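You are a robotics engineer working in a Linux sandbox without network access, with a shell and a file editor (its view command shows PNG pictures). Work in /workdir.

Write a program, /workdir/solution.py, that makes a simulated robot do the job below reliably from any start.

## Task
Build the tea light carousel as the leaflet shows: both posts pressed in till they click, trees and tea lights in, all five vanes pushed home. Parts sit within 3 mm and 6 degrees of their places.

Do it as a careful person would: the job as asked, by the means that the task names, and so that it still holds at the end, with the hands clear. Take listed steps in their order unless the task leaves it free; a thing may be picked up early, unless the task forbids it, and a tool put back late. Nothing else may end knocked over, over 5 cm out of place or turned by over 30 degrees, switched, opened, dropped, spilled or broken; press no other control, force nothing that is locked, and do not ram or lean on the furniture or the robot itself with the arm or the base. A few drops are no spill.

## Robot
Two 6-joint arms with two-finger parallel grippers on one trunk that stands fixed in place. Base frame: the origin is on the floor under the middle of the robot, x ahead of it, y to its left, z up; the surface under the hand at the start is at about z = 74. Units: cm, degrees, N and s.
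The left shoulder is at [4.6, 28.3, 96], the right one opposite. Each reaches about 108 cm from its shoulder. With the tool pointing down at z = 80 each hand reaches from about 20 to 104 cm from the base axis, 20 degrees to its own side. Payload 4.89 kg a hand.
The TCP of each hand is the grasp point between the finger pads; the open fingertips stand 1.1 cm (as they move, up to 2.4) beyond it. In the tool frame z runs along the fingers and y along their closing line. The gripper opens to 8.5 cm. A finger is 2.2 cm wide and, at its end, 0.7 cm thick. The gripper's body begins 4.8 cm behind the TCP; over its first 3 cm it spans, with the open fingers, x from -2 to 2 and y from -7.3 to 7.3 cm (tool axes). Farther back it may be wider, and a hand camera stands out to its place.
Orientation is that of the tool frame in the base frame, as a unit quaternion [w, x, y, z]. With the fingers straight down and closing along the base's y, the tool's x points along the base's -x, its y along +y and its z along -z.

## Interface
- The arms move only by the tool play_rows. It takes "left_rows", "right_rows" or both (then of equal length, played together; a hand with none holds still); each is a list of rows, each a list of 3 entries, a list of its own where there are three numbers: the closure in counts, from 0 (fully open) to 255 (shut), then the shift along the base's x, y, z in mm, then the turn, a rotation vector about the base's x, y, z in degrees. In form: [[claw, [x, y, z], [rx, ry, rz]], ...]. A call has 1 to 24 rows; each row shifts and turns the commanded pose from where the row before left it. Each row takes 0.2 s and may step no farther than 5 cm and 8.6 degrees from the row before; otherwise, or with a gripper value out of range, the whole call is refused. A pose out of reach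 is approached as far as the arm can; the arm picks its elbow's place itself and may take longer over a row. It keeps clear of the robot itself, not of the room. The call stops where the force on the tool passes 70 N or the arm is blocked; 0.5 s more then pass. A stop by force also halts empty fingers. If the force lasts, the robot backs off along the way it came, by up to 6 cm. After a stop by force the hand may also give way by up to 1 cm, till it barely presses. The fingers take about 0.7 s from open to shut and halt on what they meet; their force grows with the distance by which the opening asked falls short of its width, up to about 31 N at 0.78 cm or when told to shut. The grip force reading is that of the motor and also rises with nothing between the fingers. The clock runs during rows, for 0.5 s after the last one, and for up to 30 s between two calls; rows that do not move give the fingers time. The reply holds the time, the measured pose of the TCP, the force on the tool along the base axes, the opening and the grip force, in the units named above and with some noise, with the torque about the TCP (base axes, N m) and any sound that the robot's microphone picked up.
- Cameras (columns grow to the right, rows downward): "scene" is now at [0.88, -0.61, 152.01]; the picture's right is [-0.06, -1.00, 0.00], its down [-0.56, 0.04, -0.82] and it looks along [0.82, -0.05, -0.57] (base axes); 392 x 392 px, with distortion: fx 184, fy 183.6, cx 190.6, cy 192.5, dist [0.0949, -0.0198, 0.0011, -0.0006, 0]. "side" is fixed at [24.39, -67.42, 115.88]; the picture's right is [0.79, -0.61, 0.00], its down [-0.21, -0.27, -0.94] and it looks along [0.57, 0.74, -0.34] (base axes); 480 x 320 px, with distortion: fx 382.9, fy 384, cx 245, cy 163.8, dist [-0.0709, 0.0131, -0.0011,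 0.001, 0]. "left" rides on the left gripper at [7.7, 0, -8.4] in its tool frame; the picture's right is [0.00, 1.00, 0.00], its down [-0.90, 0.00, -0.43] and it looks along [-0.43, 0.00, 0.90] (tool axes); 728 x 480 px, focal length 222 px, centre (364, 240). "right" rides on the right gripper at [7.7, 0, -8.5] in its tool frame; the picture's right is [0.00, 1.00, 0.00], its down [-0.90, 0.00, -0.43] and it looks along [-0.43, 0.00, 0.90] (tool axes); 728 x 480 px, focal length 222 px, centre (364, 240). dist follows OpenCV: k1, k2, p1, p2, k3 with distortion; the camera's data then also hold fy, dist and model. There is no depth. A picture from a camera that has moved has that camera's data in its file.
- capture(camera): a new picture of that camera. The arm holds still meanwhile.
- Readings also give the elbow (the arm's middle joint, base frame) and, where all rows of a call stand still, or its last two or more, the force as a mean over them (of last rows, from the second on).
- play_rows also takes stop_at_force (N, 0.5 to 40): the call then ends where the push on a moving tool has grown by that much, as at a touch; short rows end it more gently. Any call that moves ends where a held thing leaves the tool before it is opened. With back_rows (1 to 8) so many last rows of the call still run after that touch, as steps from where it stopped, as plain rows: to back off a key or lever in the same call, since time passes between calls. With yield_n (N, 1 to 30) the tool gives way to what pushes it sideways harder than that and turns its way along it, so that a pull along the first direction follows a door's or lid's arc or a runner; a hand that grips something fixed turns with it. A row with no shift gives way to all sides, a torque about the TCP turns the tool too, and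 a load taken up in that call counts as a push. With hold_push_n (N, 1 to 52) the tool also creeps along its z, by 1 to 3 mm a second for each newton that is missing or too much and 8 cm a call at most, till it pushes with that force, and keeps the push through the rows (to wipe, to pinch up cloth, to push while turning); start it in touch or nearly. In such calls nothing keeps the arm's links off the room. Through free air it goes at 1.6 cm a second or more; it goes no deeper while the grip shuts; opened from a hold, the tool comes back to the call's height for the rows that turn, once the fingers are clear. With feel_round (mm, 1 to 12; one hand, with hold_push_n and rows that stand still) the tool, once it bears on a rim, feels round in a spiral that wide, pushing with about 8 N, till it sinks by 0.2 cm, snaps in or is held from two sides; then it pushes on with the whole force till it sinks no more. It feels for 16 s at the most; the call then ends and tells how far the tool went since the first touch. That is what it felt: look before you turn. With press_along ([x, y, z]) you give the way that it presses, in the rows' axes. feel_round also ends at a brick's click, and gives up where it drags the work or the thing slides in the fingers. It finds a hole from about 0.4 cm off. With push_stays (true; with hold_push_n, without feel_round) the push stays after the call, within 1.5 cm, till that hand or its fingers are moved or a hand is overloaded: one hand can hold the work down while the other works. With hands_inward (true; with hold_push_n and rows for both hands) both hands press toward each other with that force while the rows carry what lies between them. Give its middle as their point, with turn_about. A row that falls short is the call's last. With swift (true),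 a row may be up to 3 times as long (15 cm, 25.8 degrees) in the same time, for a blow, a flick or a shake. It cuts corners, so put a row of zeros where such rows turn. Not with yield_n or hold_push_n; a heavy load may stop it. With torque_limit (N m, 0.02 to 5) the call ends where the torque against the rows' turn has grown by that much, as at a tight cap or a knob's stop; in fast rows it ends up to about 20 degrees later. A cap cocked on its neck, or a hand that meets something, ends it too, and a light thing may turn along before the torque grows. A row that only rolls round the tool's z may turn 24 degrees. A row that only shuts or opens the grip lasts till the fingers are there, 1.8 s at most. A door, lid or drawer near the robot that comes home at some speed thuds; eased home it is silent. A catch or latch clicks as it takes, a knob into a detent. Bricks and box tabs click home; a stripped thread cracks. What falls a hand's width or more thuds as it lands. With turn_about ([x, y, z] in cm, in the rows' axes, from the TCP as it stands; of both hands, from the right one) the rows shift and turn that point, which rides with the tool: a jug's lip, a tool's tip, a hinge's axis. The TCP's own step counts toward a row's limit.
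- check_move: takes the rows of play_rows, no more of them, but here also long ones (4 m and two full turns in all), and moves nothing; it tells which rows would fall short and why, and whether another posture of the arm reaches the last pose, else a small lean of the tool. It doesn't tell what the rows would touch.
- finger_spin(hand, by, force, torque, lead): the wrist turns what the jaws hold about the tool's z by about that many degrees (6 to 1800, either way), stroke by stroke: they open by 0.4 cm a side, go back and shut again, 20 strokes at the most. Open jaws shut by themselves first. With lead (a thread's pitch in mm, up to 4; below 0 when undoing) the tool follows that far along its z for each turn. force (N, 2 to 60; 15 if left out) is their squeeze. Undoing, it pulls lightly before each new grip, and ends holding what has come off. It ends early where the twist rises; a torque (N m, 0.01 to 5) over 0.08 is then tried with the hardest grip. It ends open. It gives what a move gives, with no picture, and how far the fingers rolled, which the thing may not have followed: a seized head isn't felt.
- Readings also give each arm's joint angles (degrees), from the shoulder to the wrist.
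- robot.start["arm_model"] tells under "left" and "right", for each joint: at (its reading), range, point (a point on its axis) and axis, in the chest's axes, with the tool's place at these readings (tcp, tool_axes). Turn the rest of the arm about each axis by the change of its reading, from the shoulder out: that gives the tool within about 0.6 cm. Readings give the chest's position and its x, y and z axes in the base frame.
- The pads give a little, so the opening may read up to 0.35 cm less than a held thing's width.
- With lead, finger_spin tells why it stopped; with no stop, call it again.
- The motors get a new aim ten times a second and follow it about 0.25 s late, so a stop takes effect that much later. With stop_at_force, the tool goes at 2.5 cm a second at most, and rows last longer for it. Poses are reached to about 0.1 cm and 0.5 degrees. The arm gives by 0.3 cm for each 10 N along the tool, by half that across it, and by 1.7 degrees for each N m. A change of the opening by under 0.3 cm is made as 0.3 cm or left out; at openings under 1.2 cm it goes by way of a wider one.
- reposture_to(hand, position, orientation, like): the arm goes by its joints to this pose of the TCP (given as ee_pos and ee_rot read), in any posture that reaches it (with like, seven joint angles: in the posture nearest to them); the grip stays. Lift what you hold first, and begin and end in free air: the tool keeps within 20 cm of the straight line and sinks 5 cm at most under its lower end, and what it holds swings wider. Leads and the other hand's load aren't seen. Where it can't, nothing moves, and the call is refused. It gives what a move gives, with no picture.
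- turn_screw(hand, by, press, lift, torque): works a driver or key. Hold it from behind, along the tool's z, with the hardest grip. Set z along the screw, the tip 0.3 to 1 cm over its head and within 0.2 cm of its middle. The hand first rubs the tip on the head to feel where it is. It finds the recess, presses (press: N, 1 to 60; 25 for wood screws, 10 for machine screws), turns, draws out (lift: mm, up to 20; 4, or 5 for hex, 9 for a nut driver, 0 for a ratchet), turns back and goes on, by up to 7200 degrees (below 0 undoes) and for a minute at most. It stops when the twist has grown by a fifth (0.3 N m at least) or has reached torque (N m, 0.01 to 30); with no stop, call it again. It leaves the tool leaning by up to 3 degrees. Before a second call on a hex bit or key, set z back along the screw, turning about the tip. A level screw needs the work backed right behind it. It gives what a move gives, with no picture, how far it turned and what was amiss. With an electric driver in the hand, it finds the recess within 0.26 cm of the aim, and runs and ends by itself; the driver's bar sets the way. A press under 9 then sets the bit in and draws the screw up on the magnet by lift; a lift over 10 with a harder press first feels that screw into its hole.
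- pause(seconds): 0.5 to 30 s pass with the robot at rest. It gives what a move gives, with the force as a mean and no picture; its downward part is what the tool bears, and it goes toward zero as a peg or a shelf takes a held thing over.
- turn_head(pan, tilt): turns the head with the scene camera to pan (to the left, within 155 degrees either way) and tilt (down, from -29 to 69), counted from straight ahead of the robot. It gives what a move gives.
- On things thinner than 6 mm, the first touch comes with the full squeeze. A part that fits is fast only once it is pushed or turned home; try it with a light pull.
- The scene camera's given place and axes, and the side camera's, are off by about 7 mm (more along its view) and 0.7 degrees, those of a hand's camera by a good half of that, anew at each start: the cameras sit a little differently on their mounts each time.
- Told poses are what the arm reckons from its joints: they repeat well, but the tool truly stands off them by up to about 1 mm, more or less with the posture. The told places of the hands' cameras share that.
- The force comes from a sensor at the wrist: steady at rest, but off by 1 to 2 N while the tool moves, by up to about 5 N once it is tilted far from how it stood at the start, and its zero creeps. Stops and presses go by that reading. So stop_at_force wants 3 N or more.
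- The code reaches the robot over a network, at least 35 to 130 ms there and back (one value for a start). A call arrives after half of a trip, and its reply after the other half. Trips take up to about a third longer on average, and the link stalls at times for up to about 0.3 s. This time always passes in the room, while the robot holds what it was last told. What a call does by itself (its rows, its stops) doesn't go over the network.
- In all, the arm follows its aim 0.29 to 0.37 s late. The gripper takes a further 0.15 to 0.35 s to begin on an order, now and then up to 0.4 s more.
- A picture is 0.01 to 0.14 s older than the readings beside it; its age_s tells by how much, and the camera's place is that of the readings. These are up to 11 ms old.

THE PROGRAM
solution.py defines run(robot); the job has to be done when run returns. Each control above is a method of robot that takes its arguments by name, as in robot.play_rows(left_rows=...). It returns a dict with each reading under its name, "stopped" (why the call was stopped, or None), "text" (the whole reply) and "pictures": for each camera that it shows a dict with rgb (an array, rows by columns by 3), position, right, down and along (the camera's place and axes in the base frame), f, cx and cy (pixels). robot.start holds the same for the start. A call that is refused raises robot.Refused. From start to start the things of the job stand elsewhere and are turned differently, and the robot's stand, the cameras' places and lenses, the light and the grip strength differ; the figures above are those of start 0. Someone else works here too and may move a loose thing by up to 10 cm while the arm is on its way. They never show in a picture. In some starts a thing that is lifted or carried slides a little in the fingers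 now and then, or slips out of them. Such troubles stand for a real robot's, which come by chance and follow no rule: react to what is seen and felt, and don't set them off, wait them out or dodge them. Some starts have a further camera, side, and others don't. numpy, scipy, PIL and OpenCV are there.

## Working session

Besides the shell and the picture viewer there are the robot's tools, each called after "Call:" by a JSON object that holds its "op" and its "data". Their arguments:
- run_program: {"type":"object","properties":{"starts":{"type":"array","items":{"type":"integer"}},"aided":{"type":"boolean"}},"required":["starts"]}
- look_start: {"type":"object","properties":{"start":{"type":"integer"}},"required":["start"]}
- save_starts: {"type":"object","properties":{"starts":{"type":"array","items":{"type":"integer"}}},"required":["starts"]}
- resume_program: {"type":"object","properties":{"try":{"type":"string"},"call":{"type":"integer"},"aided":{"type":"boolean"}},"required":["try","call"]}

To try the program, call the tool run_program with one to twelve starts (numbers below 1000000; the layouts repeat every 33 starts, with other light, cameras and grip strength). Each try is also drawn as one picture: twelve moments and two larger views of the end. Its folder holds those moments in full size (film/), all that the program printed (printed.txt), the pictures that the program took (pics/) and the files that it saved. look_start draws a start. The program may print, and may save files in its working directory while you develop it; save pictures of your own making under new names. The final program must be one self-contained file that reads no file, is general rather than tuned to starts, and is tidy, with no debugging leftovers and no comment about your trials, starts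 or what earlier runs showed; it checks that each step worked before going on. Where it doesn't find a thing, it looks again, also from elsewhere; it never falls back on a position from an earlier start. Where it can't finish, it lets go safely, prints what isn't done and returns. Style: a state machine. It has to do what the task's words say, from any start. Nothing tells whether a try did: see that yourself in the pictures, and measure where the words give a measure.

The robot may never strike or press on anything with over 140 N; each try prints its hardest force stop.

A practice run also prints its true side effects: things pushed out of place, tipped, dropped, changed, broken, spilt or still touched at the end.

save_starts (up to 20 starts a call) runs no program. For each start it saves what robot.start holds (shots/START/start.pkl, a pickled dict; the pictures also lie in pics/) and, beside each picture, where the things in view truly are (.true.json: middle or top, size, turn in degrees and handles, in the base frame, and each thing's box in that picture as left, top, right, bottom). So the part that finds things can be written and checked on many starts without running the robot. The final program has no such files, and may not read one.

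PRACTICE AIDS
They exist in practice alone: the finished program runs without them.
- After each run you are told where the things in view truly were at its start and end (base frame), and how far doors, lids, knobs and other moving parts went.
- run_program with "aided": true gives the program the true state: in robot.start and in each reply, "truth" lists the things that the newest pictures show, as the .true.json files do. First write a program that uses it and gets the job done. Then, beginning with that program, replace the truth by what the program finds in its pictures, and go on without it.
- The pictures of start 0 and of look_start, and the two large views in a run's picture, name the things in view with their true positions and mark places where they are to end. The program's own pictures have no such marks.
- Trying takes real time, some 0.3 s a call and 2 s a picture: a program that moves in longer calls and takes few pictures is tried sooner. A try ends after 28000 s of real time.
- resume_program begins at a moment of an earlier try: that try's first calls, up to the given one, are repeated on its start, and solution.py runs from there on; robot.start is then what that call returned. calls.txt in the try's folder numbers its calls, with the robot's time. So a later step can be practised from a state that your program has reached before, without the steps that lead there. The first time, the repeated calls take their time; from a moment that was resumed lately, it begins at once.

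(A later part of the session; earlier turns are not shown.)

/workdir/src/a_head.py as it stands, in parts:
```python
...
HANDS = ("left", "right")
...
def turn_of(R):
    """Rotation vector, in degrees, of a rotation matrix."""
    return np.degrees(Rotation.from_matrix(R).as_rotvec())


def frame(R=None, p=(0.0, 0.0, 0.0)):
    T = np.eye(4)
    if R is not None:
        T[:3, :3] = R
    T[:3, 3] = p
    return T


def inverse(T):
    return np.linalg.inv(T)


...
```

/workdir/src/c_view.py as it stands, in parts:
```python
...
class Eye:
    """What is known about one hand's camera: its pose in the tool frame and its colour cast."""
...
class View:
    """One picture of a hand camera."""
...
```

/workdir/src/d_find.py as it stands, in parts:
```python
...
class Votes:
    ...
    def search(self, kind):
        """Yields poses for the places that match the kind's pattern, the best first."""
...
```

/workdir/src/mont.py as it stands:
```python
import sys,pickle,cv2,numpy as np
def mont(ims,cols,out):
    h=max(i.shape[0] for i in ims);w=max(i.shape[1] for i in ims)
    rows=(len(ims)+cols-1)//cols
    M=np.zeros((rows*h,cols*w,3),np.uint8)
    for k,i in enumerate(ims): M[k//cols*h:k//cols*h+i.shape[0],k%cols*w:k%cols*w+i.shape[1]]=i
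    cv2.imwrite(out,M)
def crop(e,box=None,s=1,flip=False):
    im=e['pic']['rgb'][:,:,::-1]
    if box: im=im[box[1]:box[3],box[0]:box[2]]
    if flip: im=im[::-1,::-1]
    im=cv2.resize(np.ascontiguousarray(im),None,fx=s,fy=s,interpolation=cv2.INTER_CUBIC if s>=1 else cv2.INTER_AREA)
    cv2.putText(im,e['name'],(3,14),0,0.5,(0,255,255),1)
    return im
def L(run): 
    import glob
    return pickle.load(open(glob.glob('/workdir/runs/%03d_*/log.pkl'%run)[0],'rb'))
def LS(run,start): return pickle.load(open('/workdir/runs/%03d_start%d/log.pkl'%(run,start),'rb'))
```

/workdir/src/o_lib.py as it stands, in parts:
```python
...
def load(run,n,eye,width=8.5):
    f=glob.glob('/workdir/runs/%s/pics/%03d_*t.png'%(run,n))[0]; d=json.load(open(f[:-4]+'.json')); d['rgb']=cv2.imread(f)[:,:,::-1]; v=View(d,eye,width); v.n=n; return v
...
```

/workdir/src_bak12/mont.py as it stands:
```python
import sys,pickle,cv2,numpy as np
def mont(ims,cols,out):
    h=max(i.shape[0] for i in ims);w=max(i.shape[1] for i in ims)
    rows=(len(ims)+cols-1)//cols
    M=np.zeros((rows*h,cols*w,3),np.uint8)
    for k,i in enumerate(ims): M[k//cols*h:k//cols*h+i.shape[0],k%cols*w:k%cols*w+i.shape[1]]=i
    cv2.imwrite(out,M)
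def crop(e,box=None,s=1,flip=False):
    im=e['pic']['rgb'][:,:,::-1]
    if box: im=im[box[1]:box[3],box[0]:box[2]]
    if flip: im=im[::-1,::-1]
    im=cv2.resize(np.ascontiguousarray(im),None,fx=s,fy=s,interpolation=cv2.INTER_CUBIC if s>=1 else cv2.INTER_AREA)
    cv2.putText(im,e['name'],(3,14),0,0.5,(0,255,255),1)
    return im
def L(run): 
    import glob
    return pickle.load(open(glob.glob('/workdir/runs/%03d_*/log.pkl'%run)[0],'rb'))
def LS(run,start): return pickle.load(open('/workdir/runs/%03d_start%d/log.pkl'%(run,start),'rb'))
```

```bash
cd /workdir/src; cat > o_told.py <<'E'
exec(open('o_lib.py').read())
import os
for d in sorted(glob.glob('/workdir/shots/*/start.pkl'),key=lambda f:int(f.split('/')[-2])):
    s=pickle.load(open(d,'rb')); out=[]
    for h in HANDS:
        w,x,y,z=s[h+'_ee_rot']; T=frame(Rotation.from_quat([x,y,z,w]).as_matrix(),s[h+'_ee_pos'])
        v=View(s['pictures'][h],Eye(),8.5); D=inverse(T)@v.tool
        out+=[D[:3,3],turn_of(D[:3,:3]),round(v.f,1)]
    print(d.split('/')[-2],*out)
E
python3 o_told.py
```

```text
0 [ 0.02 -0.04 -0.  ] [ 0.05 -0.14 -0.02] 222.5 [ 0.03  0.07 -0.02] [-0.06 -0.15 -0.01] 222.5
1 [0.05 0.01 0.01] [-0.01 -0.02  0.05] 222.5 [-0.06  0.08  0.02] [-0.07  0.02  0.02] 222.5
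2 [0.05 0.09 0.  ] [-0.06 -0.04 -0.01] 222.5 [-0.07  0.06  0.01] [-0.02 -0.04 -0.01] 222.5
3 [-0.06  0.04  0.03] [ 0.02  0.03 -0.01] 222.5 [ 0.03 -0.08  0.01] [ 0.08  0.03 -0.01] 222.5
4 [-0.01 -0.04  0.01] [-0.03  0.    0.07] 222.5 [ 0.04  0.06 -0.03] [-0.09  0.03  0.05] 222.5
5 [-0.06 -0.01  0.07] [ 0.01 -0.05 -0.04] 222.5 [ 0.05 -0.03 -0.01] [ 0.02  0.05 -0.07] 222.5
6 [-0.04  0.07  0.03] [-0.07  0.05 -0.02] 222.5 [ 0.04 -0.03  0.02] [-0.04  0.1   0.03] 222.5
7 [0.01 0.04 0.05] [-0.04 -0.03  0.04] 222.5 [ 0.03 -0.02  0.  ] [-0.04  0.03 -0.  ] 222.5
8 [0.06 0.01 0.03] [ 0.08  0.   -0.01] 222.5 [-0.03  0.06 -0.  ] [ 0.   -0.01  0.  ] 222.5
9 [-0.03  0.01 -0.02] [ 0.11  0.06 -0.01] 222.5 [ 0.04 -0.02 -0.02] [ 0.14 -0.01  0.02] 222.5
10 [-0.06  0.02  0.01] [ 0.02 -0.06 -0.1 ] 222.5 [ 0.05 -0.01  0.01] [-0.05 -0.08 -0.15] 222.5
11 [-0.03  0.06  0.03] [-0.03  0.03  0.15] 222.5 [-0.05 -0.05  0.03] [-0.05  0.08  0.15] 222.5
12 [0.05 0.04 0.03] [ 0.09 -0.02 -0.01] 222.5 [-0.05  0.04 -0.01] [ 0.04 -0.07 -0.03] 222.5
13 [-0.12  0.    0.22] [ 0.02  0.06 -0.1 ] 222.5 [ 0.05 -0.04  0.02] [-0.    0.   -0.06] 222.5
14 [-0.04  0.03  0.  ] [ 0.01 -0.07  0.1 ] 222.5 [-0.05 -0.04 -0.01] [-0.02 -0.09  0.12] 222.5
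15 [-0.09  0.03  0.02] [-0.15 -0.1   0.03] 222.5 [ 0.02 -0.03  0.04] [-0.16 -0.07  0.04] 222.5
16 [-0.02  0.05  0.04] [-0.02 -0.02 -0.08] 222.5 [-0.03 -0.04 -0.02] [-0.02  0.01 -0.07] 222.5
17 [-0.    0.02  0.01] [ 0.06 -0.   -0.01] 222.5 [-0.02 -0.05 -0.03] [ 0.01  0.04 -0.03] 222.5
18 [-0.05  0.02  0.02] [0.06 0.05 0.02] 222.5 [ 0.06 -0.04  0.01] [0.03 0.08 0.02] 222.5
19 [ 0.09 -0.01  0.01] [-0.   -0.01  0.05] 222.5 [-0.01  0.07  0.01] [0.04 0.01 0.06] 222.5
20 [-0.03 -0.06  0.03] [ 0.08 -0.14  0.02] 222.5 [0.04 0.02 0.03] [ 0.13 -0.07 -0.01] 222.5
21 [0.01 0.06 0.01] [-0.03  0.1  -0.01] 222.5 [-0.02 -0.03  0.03] [-0.08  0.08 -0.06] 222.5
22 [-0.01  0.07 -0.01] [ 0.04  0.   -0.01] 222.5 [-0.01 -0.05 -0.02] [ 0.08 -0.01  0.  ] 222.5
23 [ 0.08 -0.02  0.  ] [-0.07  0.01  0.11] 222.5 [-0.02  0.05  0.  ] [-0.07  0.05  0.06] 222.5
24 [-0.05  0.06  0.05] [ 0.01 -0.1   0.06] 222.5 [-0.04 -0.05 -0.02] [-0.03 -0.02  0.1 ] 222.5
25 [0.04 0.07 0.02] [-0.04  0.05  0.05] 222.5 [-0.05  0.03  0.02] [-0.05 -0.01  0.06] 222.5
26 [-0.03  0.04 -0.01] [-0.03 -0.03  0.07] 222.5 [-0.   -0.03  0.01] [ 0.05 -0.07  0.02] 222.5
27 [-0.   -0.02  0.01] [-0.05  0.09  0.03] 222.5 [0.05 0.01 0.01] [-0.03  0.06  0.04] 222.5
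28 [ 0.07 -0.06  0.08] [0.04 0.02 0.11] 222.5 [0.14 0.07 0.07] [0.06 0.03 0.06] 222.5
29 [-0.05 -0.01 -0.  ] [-0.03 -0.01  0.05] 222.5 [ 0.04 -0.01  0.02] [-0.04  0.01  0.02] 222.5
30 [-0.02 -0.04  0.01] [ 0.05  0.06 -0.01] 222.5 [ 0.08  0.01 -0.01] [0.04 0.06 0.  ] 222.5
31 [-0.03 -0.08  0.05] [ 0.11 -0.01  0.09] 222.5 [ 0.05 -0.05  0.02] [ 0.1  -0.02  0.12] 222.5
3013 [ 0.03 -0.05  0.04] [ 0.05  0.01 -0.  ] 222.5 [0.05 0.08 0.05] [ 0.03  0.06 -0.01] 222.5
3016 [-0.06  0.07  0.05] [-0.01 -0.03 -0.08] 222.5 [-0.   -0.04  0.02] [ 0.01 -0.03 -0.04] 222.5
3019 [-0.02 -0.01 -0.01] [-0.02  0.    0.02] 222.5 [-0.26 -0.04  0.69] [0.03 0.06 0.1 ] 222.5
```

```bash
cd /workdir/src; cat z_debug.py | head -120; cat > o_told2.py <<'E'
exec(open('o_lib.py').read())
from mont import LS
L=LS(63,1003); print(type(L),len(L)); e=L[5] if isinstance(L,list) else None; print({k:(type(v),getattr(v,'keys',lambda:None)()) for k,v in e.items()})
E
python3 o_told2.py
```

```text
# ---- development wrapper
import pickle, time, os, traceback
np.set_printoptions(suppress=True, linewidth=200, precision=2)
RESUME = None
STOP = 8
LOG = open('log.txt', 'w'); DBG = dict(n=0, truth=[], views=[], fits=[], t0=time.time(), sim=0)
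def note(*a): print(*a, file=LOG, flush=True)
class Spy:
    def __init__(s, r): s.r = r; s.Refused = r.Refused; s.start = r.start
    def play_rows(s, **k):
        o = s.r.play_rows(**k); DBG['n'] += 1; DBG['sim'] = o['time']; h = 'left' if 'left_rows' in k else 'right'
        ex = [l for l in o['text'].split('\n') if not l.startswith(('time', 'left', 'right', 'chest', 'head'))]
        if o['stopped'] or ex or DBG.get('v'): note('    #%d' % DBG['n'], h[0], len(k[h + '_rows']), o[h + '_ee_pos'], o.get(h + '_mean force', o[h + '_force']), 'w', o[h + '_width'], (o['stopped'] or '')[:60], ' | '.join(ex)[:100] if not o['stopped'] else '')
        return o
    def capture(s, **k):
        o = s.r.capture(**k); DBG['n'] += 1; DBG['truth'] = o.get('truth') or []; return o
_pic = Arm.picture
def _picture(s):
    v = _pic(s); v.n = DBG['n']; v.hand = s.hand; cv2.imwrite('v%03d.png' % v.n, v.rgb[:, :, ::-1].astype(np.uint8)); return v
Arm.picture = _picture
_play = Arm.play
def _p(s, poses, still=0, touch=None):
    poses = list(poses); q0 = s.kinematics.solve(s.aim)[0]; r = _play(s, poses, still, touch)
    if poses and r and not touch and DBG['state'] not in ('PRESS',):
        d, a = apart(poses[-1], s.pose)
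        if d > 0.3 or a > 1.5:
            q, m = s.kinematics.solve(np.array(poses)); note('    #%d OFF %.2f %.1f' % (DBG['n'], d, a), len(poses), 'from', q0.round(), 'want', poses[-1][:3, 3], q[-1].round(), 'm%.1f' % m.min(), 'got', s.pose[:3, 3], s.kinematics.solve(s.pose)[0].round(), s.reading[s.hand + '_joint angles'], [l for l in s.reading['text'].split('\n') if 'allow' in l or 'short' in l])
    return r
Arm.play = _p
def true_of(kind, p):
    c = [t for t in DBG['truth'] if kind in t['name'].split()[-1]]
    if not c: return ''
    t = min(c, key=lambda t: np.linalg.norm(p - t['centre'])); return 'true %s t%s y%s' % (np.array(t['centre']), t.get('tilt'), t.get('yaw'))
def plain(sh): return [(m.kind, m.pose.copy()) for m in sh.members] if isinstance(sh, Group) else [(next(k for k in SHAPES if SHAPES[k] is sh), np.eye(4))]
_fit = fit; _settle = settle; _best = best_fit; depth = [0]
def rec(tag, sh, guess, views, others, res, prior=None):
    if depth[0] or not views: return
    m = plain(sh); th = Thing(m[0][0], res[0] @ m[0][1]); g = Thing(m[0][0], guess @ m[0][1])
    DBG['fits'].append(dict(tag=tag, state=DBG['state'], members=m, guess=guess, prior=prior, pose=res[0], support=res[1], others=[(o.kind, o.pose.copy()) for o in others], views=[(v.n, v.hand, v.tool, v.eye.mount.copy(), v.width, v.f, v.centre, v.eye.cast) for v in views], truth=DBG['truth']))
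    note('   f%d %s %s%s v%s s%.2f %s t%.1f y%.0f d%s r%.1f' % (len(DBG['fits']) - 1, tag, th.kind, '+%d' % (len(m) - 1) if len(m) > 1 else '', [v.n for v in views], res[1], th.middle, th.tilt, heading(th.pose[:3, 0]), th.middle - g.middle, apart(th.pose, g.pose)[1]), true_of(th.kind, th.middle))
def nested(f, *a):
    depth[0] += 1
    try: return f(*a)
    finally: depth[0] -= 1
def fit(sh, guess, views, prior, sigmas=FINE, others=(), start=None):
    r = nested(_fit, sh, guess, views, prior, sigmas, others, start)
    if start is None: rec('fit', sh, guess, views, others, r, prior)
    return r
_weigh = Job.weigh_up_grip
def _w(s, v):
    a = s.arm.in_hand; _weigh(s, v); d = apart(a @ frame(None, s.part.centre), s.arm.in_hand @ frame(None, s.part.centre))
    if d[0] > 0.2 or d[1] > 3: note('   SLIP %.2f %.1f' % d, s.part.middle, 't%.1f' % s.part.tilt, true_of(s.part.kind, s.part.middle))
Job.weigh_up_grip = _w
_step = Job.step_tab
def _s(s, inward, across=0 * UP):
    v = DBG['v']; DBG['v'] = False; _step(s, inward, across); DBG['v'] = v
    p, a = s.load_on_tab(); w = s.seat.way_out; side = np.cross(UP, w); up = np.cross(w, side)
    tab = (s.arm.pose @ DBG['in0'] - DBG['goal0'])[:3, 3]
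    note('    T#%d d%.2f z%.2f s%.2f F(%.1f %.1f %.1f)' % (DBG['n'], s.seat.depth - s.shortfall(), tab @ up, tab @ side, p, a @ side, a @ up))
Job.step_tab = _s
def best_fit(sh, guesses, views, prior, sigmas, others):
    r = nested(_best, sh, guesses, views, prior, sigmas, others); rec('best', sh, min(guesses, key=lambda g: apart(g, r[0])[1]), views, others, r, prior); return r
def settle(kind, rough, views, others):
    r = nested(_settle, kind, rough, views, others)
    if DBG['state'] != 'IDENTIFY' or r[1] > 0.4: rec('settle', SHAPES[kind], rough, views, others, r)
    return r
def snapshot(j):
    P = j.room.parts; r = j.room
    return dict(room=(r.table, r.table_edge, r.board.pose, r.clutter_corner), parts=[(p.kind, p.pose.copy()) for p in P], seats=[(P.index(s.part) if s.part in P else None, s.home) for s in j.seats], arms=[(a.eye.mount, a.eye.cast, a.claw, a.aim) for a in j.arms], arm=j.arms.index(j.arm))
def restore(j, folder, call):
    D = pickle.load(open('/workdir/runs/%s/dbg.pkl' % folder, 'rb')); d = D['snaps'][call]; r = j.room
    r.table, r.table_edge, b, r.clutter_corner = d['room']; r.board = Thing('board', b); r.clutter = D['clutter'].astype(np.float32); r.parts = [Thing(k, frame(Rotation.from_matrix(T[:3, :3]).as_matrix(), T[:3, 3])) for k, T in d['parts']]
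    for s, (i, h) in zip(j.seats, d['seats']): s.part = None if i is None else r.parts[i]; s.home = h
    for a, x in zip(j.arms, d['arms']): a.eye.mount, a.eye.cast, a.claw, a.aim = x
    j.record = len(j.base.load())
    j.arm = j.arms[d['arm']]; j.calibrated = True; DBG['n'] = call
def run(robot):
    spy = Spy(robot); state = State.FIND_BOARD; snaps = {}
    resumed = robot.start.get('time', 9) > 1
    if resumed:
        spy.start = dict(pickle.load(open('/workdir/runs/%s/dbg.pkl' % RESUME[0], 'rb'))['start'], **robot.start); spy.start.update({k: v for k, v in robot.pause(seconds=0.5).items()})
    j = Job(spy)
    if resumed: restore(j, *RESUME); DBG['n'] += 1; state = State.CHOOSE
    try:
        while state is not State.DONE:
            DBG['state'] = state.name; DBG['v'] = state.name in ('INSERT', 'FIND_SLOT', 'DART', 'EASE_IN', 'WITHDRAW', 'PRESS', 'TURN_HUB', 'PRESS_ON_TOP', 'PUSH_HOME', 'CENTRE_HUB')
            if state is State.CHOOSE: snaps[DBG['n']] = snapshot(j)
            note('#%d %s sim%.0f real%.0f' % (DBG['n'], state.name, DBG['sim'], time.time() - DBG['t0']))
            if state in (State.FIND_SLOT, State.DART): DBG['in0'], DBG['goal0'] = j.arm.in_hand.copy(), j.seat.goal
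            n = j.setbacks; last = state; state = j.step(state)
            if j.setbacks > n: note('  !!! SETBACK in', last.name, j.setbacks)
            if last is State.CHOOSE and j.plan: note('   plan', j.arm.hand, j.part.kind, j.part.middle, '->', j.seat.goal[:3, 3], 'cost %.1f pitch %.0f' % (j.plan.cost, angle_between(j.plan.grasp[:3, 2], -UP)))
            if last is State.ALIGN and state in (State.INSERT, State.FIND_SLOT, State.DART): note('   target', j.tool_at(j.seat.depth)[:3, 3], 'way', j.seat.way_out)
            if last in (State.INSERT, State.WITHDRAW) and state in (State.ALIGN, State.AIM_ANEW): note('  !!! MISS', j.part.kind); print('miss', j.part.kind, end='; ')
            if j.setbacks > STOP or time.time() - DBG['t0'] > 6000: print('too long'); break
    except Exception:
        print(traceback.format_exc()[-700:]); note(traceback.format_exc())
    print('calls %d sim %.0f real %.0f' % (DBG['n'], DBG['sim'], time.time() - DBG['t0']))
    pickle.dump(dict(snaps=snaps, fits=DBG['fits'], clutter=j.room.clutter.astype(np.float16), start={k: v for k, v in spy.start.items() if k != 'pictures'}), open('dbg.pkl', 'wb'))Traceback (most recent call last):
  File "/workdir/src/o_told2.py", line 3, in <module>
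    L=LS(63,1003); print(type(L),len(L)); e=L[5] if isinstance(L,list) else None; print({k:(type(v),getattr(v,'keys',lambda:None)()) for k,v in e.items()})
  File "/workdir/src/mont.py", line 18, in LS
    def LS(run,start): return pickle.load(open('/workdir/runs/%03d_start%d/log.pkl'%(run,start),'rb'))
                                          ~~~~^^^^^^^^^^^^^^^^^^^^^^^^^^^^^^^^^^^^^^^^^^^^^^^^^^^^^^^
FileNotFoundError: [Errno 2] No such file or directory: '/workdir/runs/063_start1003/log.pkl'
```

```bash
cd /workdir/src; ls /workdir/runs/*/log.pkl | head -30; cat > o_told2.py <<'E'
exec(open('o_lib.py').read())
for f in sorted(glob.glob('/workdir/runs/*/log.pkl'))[:14]:
    L=pickle.load(open(f,'rb')); print(f,len(L))
    try:
        e=L[0]; print({k:(list(v.keys())[:14] if isinstance(v,dict) else type(v).__name__) for k,v in e.items()})
    except Exception as x: print(x)
E
python3 o_told2.py | cut -c1-600; grep -n "^    #" /workdir/runs/063_start1003/log.txt | head -20; cat /workdir/runs/063_start1003/pics/005_left.json
```

```text
/workdir/runs/005_start0/log.pkl
/workdir/runs/006_start0/log.pkl
/workdir/runs/008_start0/log.pkl
/workdir/runs/009_start0/log.pkl
/workdir/runs/010_start0/log.pkl
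/workdir/runs/011_start0/log.pkl
/workdir/runs/014_start33/log.pkl
/workdir/runs/015_start33/log.pkl
/workdir/runs/016_start33/log.pkl
/workdir/runs/017_start33/log.pkl
/workdir/runs/018_start33/log.pkl
/workdir/runs/019_start33/log.pkl
/workdir/runs/020_start33/log.pkl
/workdir/runs/021_start33/log.pkl
/workdir/runs/022_start33/log.pkl
/workdir/runs/024_start33/log.pkl
/workdir/runs/025_start1/log.pkl
/workdir/runs/025_start22/log.pkl
/workdir/runs/025_start23/log.pkl
/workdir/runs/025_start24/log.pkl
/workdir/runs/025_start3/log.pkl
/workdir/runs/025_start6/log.pkl
/workdir/runs/025_start9/log.pkl
/workdir/runs/005_start0/log.pkl 17
{'name': 'str', 'hand': 'str', 'pic': ['position', 'right', 'down', 'along', 'f', 'cx', 'cy', 'age_s', 'rgb'], 'read': ['stopped', 'text', 'time', 'left_ee_pos', 'left_ee_rot', 'left_force', 'left_mean force', 'left_torque', 'left_width', 'left_grip_force', 'left_joint angles', 'left_elbow', 'right_ee_pos', 'right_ee_rot'], 'truth': 'NoneType'}
/workdir/runs/006_start0/log.pkl 29
{'name': 'str', 'hand': 'str', 'pic': ['position', 'right', 'down', 'along', 'f', 'cx', 'cy', 'age_s', 'rgb'], 'read': ['stopped', 'text', 'time', 'left_ee_pos', 'left_ee_rot', 'left_force', 'left_mean force', 'left_torque', 'left_width', 'left_grip_force', 'left_joint angles', 'left_elbow', 'right_ee_pos', 'right_ee_rot'], 'truth': 'list'}
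/workdir/runs/008_start0/log.pkl 10
{'name': 'str', 'hand': 'str', 'pic': ['position', 'right', 'down', 'along', 'f', 'cx', 'cy', 'age_s', 'rgb'], 'read': ['stopped', 'text', 'time', 'left_ee_pos', 'left_ee_rot', 'left_force', 'left_torque', 'left_width', 'left_grip_force', 'left_joint angles', 'left_elbow', 'right_ee_pos', 'right_ee_rot', 'right_force'], 'truth': 'list'}
/workdir/runs/009_start0/log.pkl 12
{'name': 'str', 'hand': 'str', 'pic': ['position', 'right', 'down', 'along', 'f', 'cx', 'cy', 'age_s', 'rgb'], 'read': ['stopped', 'text', 'time', 'left_ee_pos', 'left_ee_rot', 'left_force', 'left_torque', 'left_width', 'left_grip_force', 'left_joint angles', 'left_elbow', 'right_ee_pos', 'right_ee_rot', 'right_force'], 'truth': 'list'}
/workdir/runs/010_start0/log.pkl 21
{'name': 'str', 'hand': 'str', 'pic': ['position', 'right', 'down', 'along', 'f', 'cx', 'cy', 'age_s', 'rgb'], 'read': ['stopped', 'text', 'time', 'left_ee_pos', 'left_ee_rot', 'left_force', 'left_torque', 'left_width', 'left_grip_force', 'left_joint angles', 'left_elbow', 'right_ee_pos', 'right_ee_rot', 'right_force'], 'truth': 'list'}
/workdir/runs/011_start0/log.pkl 0
list index out of range
/workdir/runs/014_start33/log.pkl 20
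{'name': 'str', 'hand': 'str', 'pic': ['position', 'right', 'down', 'along', 'f', 'cx', 'cy', 'age_s', 'rgb'], 'read': ['stopped', 'text', 'time', 'left_ee_pos', 'left_ee_rot', 'left_force', 'left_torque', 'left_width', 'left_grip_force', 'left_joint angles', 'left_elbow', 'right_ee_pos', 'right_ee_rot', 'right_force'], 'truth': 'list'}
/workdir/runs/015_start33/log.pkl 28
{'name': 'str', 'hand': 'str', 'pic': ['position', 'right', 'down', 'along', 'f', 'cx', 'cy', 'age_s', 'rgb'], 'read': ['stopped', 'text', 'time', 'left_ee_pos', 'left_ee_rot', 'left_force', 'left_torque', 'left_width', 'left_grip_force', 'left_joint angles', 'left_elbow', 'right_ee_pos', 'right_ee_rot', 'right_force'], 'truth': 'list'}
/workdir/runs/016_start33/log.pkl 14
{'name': 'str', 'hand': 'str', 'pic': ['position', 'right', 'down', 'along', 'f', 'cx', 'cy', 'age_s', 'rgb'], 'read': ['stopped', 'text', 'time', 'left_ee_pos', 'left_ee_rot', 'left_force', 'left_torque', 'left_width', 'left_grip_force', 'left_joint angles', 'left_elbow', 'right_ee_pos', 'right_ee_rot', 'right_force'], 'truth': 'list'}
/workdir/runs/017_start33/log.pkl 15
{'name': 'str', 'hand': 'str', 'pic': ['position', 'right', 'down', 'along', 'f', 'cx', 'cy', 'age_s', 'rgb'], 'read': ['stopped', 'text', 'time', 'left_ee_pos', 'left_ee_rot', 'left_force', 'left_torque', 'left_width', 'left_grip_force', 'left_joint angles', 'left_elbow', 'right_ee_pos', 'right_ee_rot', 'right_force'], 'truth': 'list'}
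/workdir/runs/018_start33/log.pkl 14
{'name': 'str', 'hand': 'str', 'pic': ['position', 'right', 'down', 'along', 'f', 'cx', 'cy', 'age_s', 'rgb'], 'read': ['stopped', 'text', 'time', 'left_ee_pos', 'left_ee_rot', 'left_force', 'left_torque', 'left_width', 'left_grip_force', 'left_joint angles', 'left_elbow', 'right_ee_pos', 'right_ee_rot', 'right_force'], 'truth': 'list'}
/workdir/runs/019_start33/log.pkl 15
{'name': 'str', 'hand': 'str', 'pic': ['position', 'right', 'down', 'along', 'f', 'cx', 'cy', 'age_s', 'rgb'], 'read': ['stopped', 'text', 'time', 'left_ee_pos', 'left_ee_rot', 'left_force', 'left_torque', 'left_width', 'left_grip_force', 'left_joint angles', 'left_elbow', 'right_ee_pos', 'right_ee_rot', 'right_force'], 'truth': 'list'}
/workdir/runs/020_start33/log.pkl 16
{'name': 'str', 'hand': 'str', 'pic': ['position', 'right', 'down', 'along', 'f', 'cx', 'cy', 'age_s', 'rgb'], 'read': ['stopped', 'text', 'time', 'left_ee_pos', 'left_ee_rot', 'left_force', 'left_torque', 'left_width', 'left_grip_force', 'left_joint angles', 'left_elbow', 'right_ee_pos', 'right_ee_rot', 'right_force'], 'truth': 'list'}
/workdir/runs/021_start33/log.pkl 12
{'name': 'str', 'hand': 'str', 'pic': ['position', 'right', 'down', 'along', 'f', 'cx', 'cy', 'age_s', 'rgb'], 'read': ['stopped', 'text', 'time', 'left_ee_pos', 'left_ee_rot', 'left_force', 'left_mean force', 'left_torque', 'left_width', 'left_grip_force', 'left_joint angles', 'left_elbow', 'right_ee_pos', 'right_ee_rot'], 'truth': 'list'}
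48:    #83 l 5 [83.17, -0.13, 82.6] [-0.29, -0.76, -0.72] w 2.16  
49:    #84 l 16 [83.23, -0.12, 81.56] [0.7, -0.2, -0.3] w 2.16 stopped in row 11 (left hand): the force on the tool changed 
72:    #109 l 5 [83.69, 3.48, 82.4] [1.96, 1.39, -0.57] w 2.16  
73:    #110 l 15 [83.72, 3.49, 81.32] [1.2, 1.4, 0.1] w 2.16 stopped in row 12 (left hand): the force on the tool changed 
98:    #136 l 5 [83.88, -2.47, 82.44] [1.38, 1.16, 0.32] w 2.2  
99:    #137 l 15 [83.88, -2.5, 81.21] [1.8, 1.8, 0.2] w 2.2 stopped in row 12 (left hand): the force on the tool changed 
125:    #164 r 5 [90.28, -0.15, 80.76] [1.07, 1.07, 0.21] w 3.69  
126:    #165 r 3 [90.27, -0.16, 80.64] [1.05, 1.19, 0.19] w 3.69  
127:    #166 r 3 [90.25, -0.14, 80.51] [1.06, 1.31, 0.22] w 3.69  
128:    #167 r 3 [90.27, -0.13, 80.42] [0.91, 1.37, 0.28] w 3.69  
129:    #168 r 3 [90.27, -0.15, 80.31] [0.9, 1.18, 0.34] w 3.69  
130:    #169 r 3 [90.28, -0.16, 80.22] [0.85, 1.12, 0.47] w 3.69  
131:    #170 r 3 [90.28, -0.16, 80.21] [1.69, 1.37, 2.85] w 3.69  
154:    #196 r 5 [76.47, 0.08, 80.84] [0.92, 1.02, 0.05] w 3.76  
155:    #197 r 3 [76.45, 0.07, 80.72] [0.93, 1.03, -0.17] w 3.76  
156:    #198 r 3 [76.45, 0.07, 80.62] [0.78, 0.75, -0.16] w 3.76  
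157:    #199 r 3 [76.44, 0.09, 80.52] [0.67, 0.9, 0.12] w 3.76  
158:    #200 r 3 [76.47, 0.08, 80.42] [0.7, 0.88, 0.02] w 3.76  
159:    #201 r 3 [76.45, 0.08, 80.3] [0.86, 0.75, -0.14] w 3.76  
160:    #202 r 3 [76.46, 0.1, 80.19] [0.72, 0.7, -0.12] w 3.76  
{"position": [45.92, 31.91, 112.9], "right": [-0.0011, 1.0, 0.0002], "down": [0.8137, 0.0009, 0.5814], "along": [0.5814, 0.0008, -0.8137], "f": 222.5, "cx": 364.0, "cy": 240.0, "age_s": 0.022}
```

```bash
cd /workdir/src; cat > o_told2.py <<'E'
exec(open('o_lib.py').read())
for f in sorted(glob.glob('/workdir/runs/*/log.pkl')):
    L=pickle.load(open(f,'rb'))
    for h in HANDS:
        Ds=[]
        for e in L:
            if e.get('hand')!=h or 'pic' not in e: continue
            s=e['read']; w,x,y,z=s[h+'_ee_rot']; T=frame(Rotation.from_quat([x,y,z,w]).as_matrix(),s[h+'_ee_pos'])
            v=View(e['pic'],Eye(),8.5); D=inverse(T)@v.tool; Ds.append(np.r_[D[:3,3],turn_of(D[:3,:3]),(v.tool-T)[:3,3]])
        if len(Ds)>3: print(f.split('/')[-2],h,len(Ds),np.mean(Ds,0),np.std(Ds,0))
L=pickle.load(open('/workdir/runs/006_start0/log.pkl','rb')); print(L[3]['read'].keys())
E
python3 o_told2.py | cut -c1-600
```

```text
005_start0 left 4 [ 0.05 -0.02 -0.03 -0.06 -0.1   0.02 -0.05 -0.03 -0.02] [0.02 0.01 0.03 0.03 0.08 0.02 0.03 0.02 0.01]
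005_start0 right 13 [ 0.06  0.05 -0.02 -0.06 -0.11 -0.02 -0.05  0.05 -0.01] [0.02 0.02 0.02 0.05 0.05 0.04 0.02 0.02 0.03]
006_start0 left 12 [ 0.01 -0.01  0.   -0.04 -0.04  0.03 -0.03 -0.02 -0.02] [0.03 0.03 0.01 0.07 0.09 0.05 0.02 0.01 0.01]
006_start0 right 17 [ 0.    0.   -0.02 -0.02 -0.01 -0.04 -0.05  0.03 -0.02] [0.04 0.06 0.02 0.06 0.12 0.04 0.02 0.03 0.03]
008_start0 left 10 [ 0.02 -0.02  0.01 -0.03 -0.05 -0.01 -0.03 -0.03 -0.03] [0.03 0.03 0.03 0.05 0.13 0.05 0.02 0.02 0.03]
009_start0 left 12 [ 0.02 -0.01  0.   -0.04 -0.14  0.03 -0.02 -0.02 -0.01] [0.02 0.03 0.01 0.08 0.06 0.03 0.01 0.02 0.01]
010_start0 left 16 [ 0.02 -0.02  0.01 -0.04 -0.1   0.02 -0.03 -0.03 -0.01] [0.02 0.03 0.02 0.11 0.08 0.03 0.02 0.02 0.01]
010_start0 right 5 [ 0.04  0.05 -0.01 -0.02 -0.06 -0.04 -0.05  0.07 -0.  ] [0.03 0.04 0.02 0.09 0.06 0.01 0.02 0.01 0.02]
014_start33 left 20 [ 0.08  0.05 -0.03 -0.02  0.02  0.05 -0.05  0.08 -0.03] [0.02 0.02 0.02 0.05 0.04 0.03 0.02 0.02 0.02]
015_start33 left 14 [ 0.07  0.03 -0.04 -0.04  0.06  0.03 -0.06  0.06 -0.04] [0.03 0.01 0.02 0.04 0.06 0.02 0.01 0.02 0.01]
015_start33 right 14 [ 0.01 -0.03 -0.   -0.   -0.03  0.01  0.03 -0.02 -0.  ] [0.02 0.02 0.02 0.04 0.05 0.04 0.02 0.02 0.02]
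016_start33 right 14 [ 0.01 -0.02  0.   -0.05 -0.01  0.04  0.02 -0.03 -0.01] [0.03 0.03 0.03 0.06 0.05 0.04 0.02 0.03 0.02]
017_start33 right 15 [ 0.02 -0.    0.01  0.03  0.01  0.07  0.01 -0.01 -0.01] [0.02 0.02 0.01 0.04 0.05 0.05 0.03 0.02 0.01]
018_start33 right 14 [ 0.01 -0.01  0.01 -0.01 -0.01  0.05  0.01 -0.01 -0.01] [0.02 0.01 0.02 0.02 0.04 0.04 0.01 0.02 0.02]
019_start33 right 15 [ 0.01 -0.    0.02  0.05  0.01  0.07  0.01 -0.01 -0.01] [0.02 0.01 0.02 0.04 0.04 0.02 0.02 0.02 0.01]
020_start33 right 14 [ 0.01 -0.02  0.01  0.01  0.    0.04  0.02 -0.01 -0.  ] [0.02 0.01 0.02 0.05 0.05 0.03 0.01 0.02 0.01]
021_start33 right 12 [ 0.04  0.01  0.01  0.05  0.05  0.04  0.02 -0.04 -0.01] [0.02 0.02 0.01 0.05 0.06 0.02 0.02 0.02 0.02]
022_start33 right 17 [ 0.01  0.   -0.   -0.01 -0.    0.01  0.03 -0.02 -0.01] [0.03 0.04 0.03 0.06 0.06 0.03 0.03 0.03 0.02]
024_start33 right 7 [ 0.02 -0.01  0.01 -0.01 -0.1  -0.01  0.02 -0.02 -0.01] [0.01 0.02 0.01 0.01 0.02 0.01 0.01 0.01 0.01]
025_start1 left 11 [ 0.06  0.04 -0.01 -0.04  0.   -0.02 -0.07  0.04 -0.02] [0.04 0.03 0.02 0.04 0.04 0.04 0.02 0.02 0.02]
025_start1 right 11 [-0.02  0.03  0.01 -0.03  0.02  0.02  0.03  0.03 -0.  ] [0.03 0.02 0.02 0.06 0.04 0.05 0.02 0.02 0.02]
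025_start22 left 11 [ 0.02  0.05 -0.02  0.02  0.   -0.03 -0.03  0.05  0.  ] [0.03 0.02 0.02 0.04 0.04 0.04 0.02 0.02 0.02]
025_start22 right 11 [-0.02 -0.02 -0.    0.01  0.   -0.05  0.01 -0.03  0.  ] [0.03 0.03 0.01 0.04 0.04 0.02 0.02 0.02 0.01]
025_start23 left 11 [ 0.08  0.01 -0.01  0.03  0.05  0.06 -0.09  0.   -0.02] [0.03 0.04 0.02 0.06 0.05 0.02 0.01 0.01 0.02]
025_start23 right 11 [ 0.01  0.02  0.01 -0.01  0.05  0.09 -0.01  0.03 -0.01] [0.03 0.03 0.02 0.04 0.06 0.05 0.02 0.01 0.02]
025_start24 left 11 [-0.01  0.04 -0.01  0.01 -0.08  0.06  0.01  0.04  0.01] [0.02 0.03 0.01 0.04 0.06 0.06 0.02 0.01 0.01]
025_start24 right 11 [ 0.   -0.04 -0.01 -0.   -0.08  0.01 -0.01 -0.05  0.  ] [0.03 0.03 0.02 0.05 0.05 0.03 0.02 0.01 0.01]
025_start3 left 11 [-0.02  0.03  0.04  0.07  0.01 -0.03  0.03  0.02 -0.04] [0.02 0.02 0.02 0.07 0.04 0.07 0.02 0.02 0.02]
025_start3 right 11 [ 0.04 -0.06 -0.    0.06 -0.   -0.06 -0.06 -0.07 -0.02] [0.06 0.03 0.02 0.06 0.06 0.03 0.02 0.02 0.02]
025_start6 left 11 [-0.01  0.04  0.03 -0.06  0.05  0.    0.02  0.04 -0.04] [0.03 0.02 0.03 0.04 0.07 0.04 0.03 0.02 0.02]
025_start6 right 11 [ 0.04 -0.03 -0.01 -0.07  0.04 -0.   -0.06 -0.04 -0.02] [0.04 0.02 0.04 0.09 0.04 0.05 0.02 0.02 0.03]
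025_start9 left 11 [-0.02  0.02  0.    0.09  0.01 -0.07  0.02  0.01  0.  ] [0.01 0.01 0.02 0.04 0.04 0.04 0.01 0.01 0.02]
025_start9 right 11 [ 0.04 -0.03 -0.02  0.09  0.03 -0.03 -0.06 -0.05 -0.01] [0.05 0.03 0.03 0.05 0.05 0.03 0.03 0.02 0.02]
dict_keys(['stopped', 'text', 'time', 'left_ee_pos', 'left_ee_rot', 'left_force', 'left_torque', 'left_width', 'left_grip_force', 'left_joint angles', 'left_elbow', 'right_ee_pos', 'right_ee_rot', 'right_force', 'right_torque', 'right_width', 'right_grip_force', 'right_joint angles', 'right_elbow', "right joints allow a turn about the tool's z of", 'chest position', 'chest axes', 'head pan, tilt', 'truth'])
```

```bash
cd /workdir/src; grep -n -A14 "ALIGN" /workdir/runs/063_start1003/log.txt | sed -n '95,150p' | cut -c1-150; ls /workdir/runs/*/dbg.pkl | wc -l; ls -d /workdir/runs/0[4-6]* | tr '\n' ' ' | sed 's/\/workdir\/runs\///g'
```

```text
192-#236 RELEASE sim482 real775
--
205:#255 ALIGN sim524 real847
206-   f96 fit post v[257] s0.87 [83.72 -7.34 84.51] t0.2 y120 d[ 0.02 -0.03 -0.  ] r0.2 true [83.8 -7.2 84.6] t0 y-114.0
207-   f97 best base+1 v[257] s0.79 [83.89 -0.12 76.34] t0.1 y-0 d[-0.03  0.02 -0.  ] r0.2 true [83.9  0.  76.4] t0 y-90.0
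208-   target [83.03 -6.69 88.26] way [-0. -0.  1.]
209-#257 INSERT sim526 real851
210-    #258 l 5 [83.02, -6.7, 88.54] [0.42, 1.13, -0.7] w 1.44  
211-    #259 l 18 [83.05, -6.7, 87.21] [0.6, 0.1, 0.4] w 1.44 stopped in row 12 (left hand): the force on the tool changed 
212-#259 PRESS sim531 real861
213-    #260 l 3 [83.04, -6.7, 87.2] [0.3, 0.26, 3.31] w 1.44  
214-    #261 l 3 [83.04, -6.7, 87.19] [0.16, 0.36, 6.29] w 1.44  
215-    #262 l 3 [83.04, -6.7, 87.18] [-0.04, 0.45, 9.25] w 1.44  
216-    #263 l 3 [83.05, -6.66, 87.08] [0.32, 0.81, 10.79] w 1.44  heard: snap
217-#263 RELEASE sim536 real876
218-#266 CHECK sim540 real884
219-#266 CHOOSE sim540 real884
--
230:#283 ALIGN sim574 real934
231-   f103 fit bridge v[285] s0.71 [83.86 -0.14 90.56] t0.0 y89 d[-0.02 -0.01 -0.01] r0.2 true [83.9  0.  90.6] t1 y90.0
232-   f104 best base+2 v[285] s0.78 [83.88 -0.1  76.43] t0.2 y0 d[-0.01  0.02 -0.  ] r0.3 true [83.9  0.  76.4] t0 y-90.0
233-   target [83.85  0.49 91.89] way [-0. -0.  1.]
234-#285 INSERT sim576 real938
235-    #286 l 5 [83.85, 0.48, 92.13] [0.61, 1.77, -0.61] w 2.6  
236-    #287 l 18 [83.89, 0.48, 90.62] [1.0, 2.0, 0.0] w 2.6 stopped in row 14 (left hand): the force on the tool changed 
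237-#287 RELEASE sim581 real947
238-#290 CHECK sim585 real954
239-   f105 best base+3 v[292, 294] s0.75 [83.89 -0.13 76.37] t0.2 y-0 d[ 0.01 -0.03 -0.05] r0.1 true [83.9  0.  76.4] t0 y-90.0
240-   f106 fit bridge v[292, 294] s0.74 [83.85 -0.17 88.39] t0.2 y90 d[-0.01 -0.01  0.01] r0.2 true [83.9 -0.1 88.4] t0 y90.0
241-   f107 settle bridge v[292, 294] s0.74 [83.85 -0.17 88.39] t0.2 y90 d[-0.01 -0.01  0.01] r0.2 true [83.9 -0.1 88.4] t0 y90.0
242-#294 CHOOSE sim590 real963
243-   plan left spindle [90.41 25.84 82.38] -> [83.88 -0.14 78.68] cost 0.1 pitch 55
244-#294 AIM sim590 real964
--
253:#309 ALIGN sim619 real1007
254-   f113 fit spindle v[311] s0.86 [83.75 -0.2  97.4 ] t0.5 y-84 d[ 0.02 -0.03  0.02] r0.1 true [83.9 -0.1 97.5] t0 y-102.0
255-   f114 best base+3 v[311] s0.76 [83.87 -0.15 76.37] t0.2 y0 d[-0.01 -0.03  0.  ] r0.2 true [83.9  0.  76.4] t0 y-90.0
256-   target [ 82.62   0.32 102.37] way [-0. -0.  1.]
257-#311 INSERT sim621 real1011
258-    #312 l 5 [82.64, 0.36, 102.62] [0.07, 0.05, -0.34] w 0.96  
259-    #313 l 24 [82.66, 0.33, 99.01] [0.0, -0.4, -0.9] w 0.96  
260-    #314 l 24 [82.65, 0.33, 95.43] [0.0, 0.1, -1.1] w 0.96  
261-    #315 l 24 [82.63, 0.32, 93.66] [-0.3, -0.4, 0.2] w 0.96 stopped in row 15 (left hand): the force on the tool changed 
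262-    #316 l 18 [82.63, 0.33, 93.65] [-0.2, -0.1, -0.1] w 0.96 stopped in row 6 (left hand): the force on the tool changed  
263-    #317 l 24 [82.66, 0.31, 103.03] [-0.3, 0.5, -1.7] w 0.96  
264-    #318 l 3 [82.66, 0.3, 103.36] [0.13, -0.43, -1.58] w 0.96  
265-  !!! MISS spindle
266:#318 ALIGN sim646 real1058
267-   f115 fit spindle v[320] s0.86 [83.64 -0.1  97.33] t0.4 y-84 d[-0.01 -0.02  0.  ] r0.1 true [83.7  0.  97.4] t1 y-102.0
268-   f116 best base+3 v[320] s0.76 [83.86 -0.13 76.37] t0.3 y0 d[-0.03 -0.01 -0.  ] r0.2 true [83.9  0.  76.4] t0 y-90.0
269-   target [ 82.58   0.33 102.38] way [-0. -0.  1.]
270-#320 INSERT sim647 real1061
271-    #321 l 5 [82.73, 0.3, 102.66] [-0.18, 0.03, -0.88] w 0.96  
272-    #322 l 24 [82.75, 0.26, 99.07] [-0.4, 0.3, -1.4] w 0.96  
273-    #323 l 24 [82.71, 0.26, 95.46] [-0.5, -0.4, 0.0] w 0.96  
274-    #324 l 24 [82.72, 0.3, 92.15] [-0.5, 0.2, -0.2] w 0.96 stopped in row 24 (left hand): the force on the tool changed 
96
040_start99 041_start99 042_start99 043_start99 044_start0 044_start1 044_start22 044_start23 044_start5 044_start9 045_start1 045_start10 045_start11 045_start22 045_start7 045_start8 046_start11 047_start12 047_start13 047_start14 047_start15 047_start7 047_start8 048_start16 048_start17 048_start18 048_start19 048_start20 048_start21 049_start19 050_start19 051_start19 051_start25 051_start26 051_start27 051_start28 051_start29 052_start19 052_start27 052_start28 052_start30 052_start31 052_start52 053_start30 054_start30 055_start30 056_start31 056_start35 056_start36 056_start37 056_start39 056_start57 057_start30 058_start30 059_start100 059_start110 059_start121 059_start122 059_start31 059_start36 060_start132 060_start137 060_start141 060_start142 060_start151 060_start64 061_start2000 061_start2007 061_start2020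 061_start2025 061_start2030 061_start32 062_start1001 062_start1005 062_start1010 062_start1014 062_start1018 062_start1027 063_start1003 063_start1005 063_start1018 063_start1090 063_start1112 063_start1127 064_start3001 064_start3004 064_start3009 064_start3013 064_start3016 064_start3019 
```

```bash
cd /workdir/src; cat > o_reg.py <<'E'
exec(open('o_lib.py').read())
import re,os,collections
rows=collections.defaultdict(list); van=[]
for f in sorted(glob.glob('/workdir/runs/0[4-6]*/dbg.pkl')):
    R=os.path.dirname(f); D=pickle.load(open(f,'rb')); s=D['start']
    if s.get('time',0)>1 or not os.path.exists(R+'/pics/000_left.json'): continue
    d={}
    for h in HANDS:
        p=json.load(open(R+'/pics/000_%s.json'%h)); p['rgb']=np.zeros((2,2,3)); d[h[0]]=View(p,Eye(),8.5).tool[:3,3]-s[h+'_ee_pos']
    L=open(R+'/log.txt').read().split('\n'); kind=None; miss=0
    for i,l in enumerate(L):
        m=re.match(r'   plan (\w)\w+ (\w+)',l)
        if m: h,kind=m.groups(); miss=0; first=None
        if re.match(r'#\d+ INSERT',l) and 'target' in L[i-1]:
            tg=np.array([float(x) for x in re.search(r'target \[(.*?)\]',L[i-1]).group(1).split()])
            j=i+1; P=[]
            while j<len(L) and (L[j].startswith('    #') or 'PRESS ' in L[j]):
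                m=re.match(r'    #\d+ \w \d+ (\[.*?\]) (\[.*?\])',L[j])
                if m: P.append(np.r_[eval(m.group(1)),eval(m.group(2))])
                j+=1
            if not P: continue
            if 'MISS' in L[j]: miss+=1; continue
            if 'RELEASE' in L[j]: rows[kind].append(np.r_[d[h][:2],P[-1][:2]-tg[:2],(P[min(3,len(P)-1)]-P[0])[3:5],miss,P[0][:2]-tg[:2]])
for k,v in rows.items():
    v=np.array(v); v=v[np.linalg.norm(v[:,:2],axis=1)<0.2]; n=np.linalg.norm(v[:,:2],axis=1); x=v[:,:2].ravel()
    def reg(y,x=x): b=(x@y)/(x@x); return '%.2f+-%.2f'%(b,np.std(y-b*x)/np.sqrt(x@x))
    M=v[:,6]>0
    print(k,len(v),'missed',M.sum(),'|d| missed %.3f hit %.3f'%(n[M].mean(),n[~M].mean()),'final-target on d',reg((v[:,2:4]-v[:,2:4].mean(0)).ravel()),'force',reg((v[:,4:6]-v[:,4:6].mean(0)).ravel()),'winning nudge',reg(v[M,7:9].ravel(),v[M,:2].ravel()) if M.sum()>2 else '')
E
python3 o_reg.py 2>&1 | tail
```

```text
numpy/_core/_methods.py:144: RuntimeWarning: invalid value encountered in scalar divide
  ret = ret.dtype.type(ret / rcount)
turntable 54 missed 10 |d| missed 0.084 hit 0.060 final-target on d -0.52+-0.08 force -2.06+-0.78 winning nudge -1.21+-0.25
light 104 missed 23 |d| missed 0.081 hit 0.057 final-target on d -0.38+-0.10 force 0.08+-0.46 winning nudge -1.33+-0.26
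post 102 missed 9 |d| missed 0.086 hit 0.059 final-target on d -0.68+-0.05 force -1.81+-0.72 winning nudge -0.69+-0.24
bridge 50 missed 4 |d| missed 0.062 hit 0.061 final-target on d -0.18+-0.12 force -1.78+-1.02 winning nudge -0.02+-0.56
spindle 51 missed 14 |d| missed 0.071 hit 0.057 final-target on d -0.43+-0.17 force 1.58+-1.16 winning nudge -0.86+-0.52
hub 50 missed 6 |d| missed 0.078 hit 0.062 final-target on d -0.27+-0.11 force 0.41+-0.73 winning nudge -0.69+-0.34
vane 7 missed 6 |d| missed 0.059 hit 0.068 final-target on d 0.25+-0.22 force 0.52+-2.29 winning nudge 0.08+-0.20
tree 11 missed 0 |d| missed nan hit 0.047 final-target on d 0.29+-0.27 force -0.14+-1.98 winning nudge 
```

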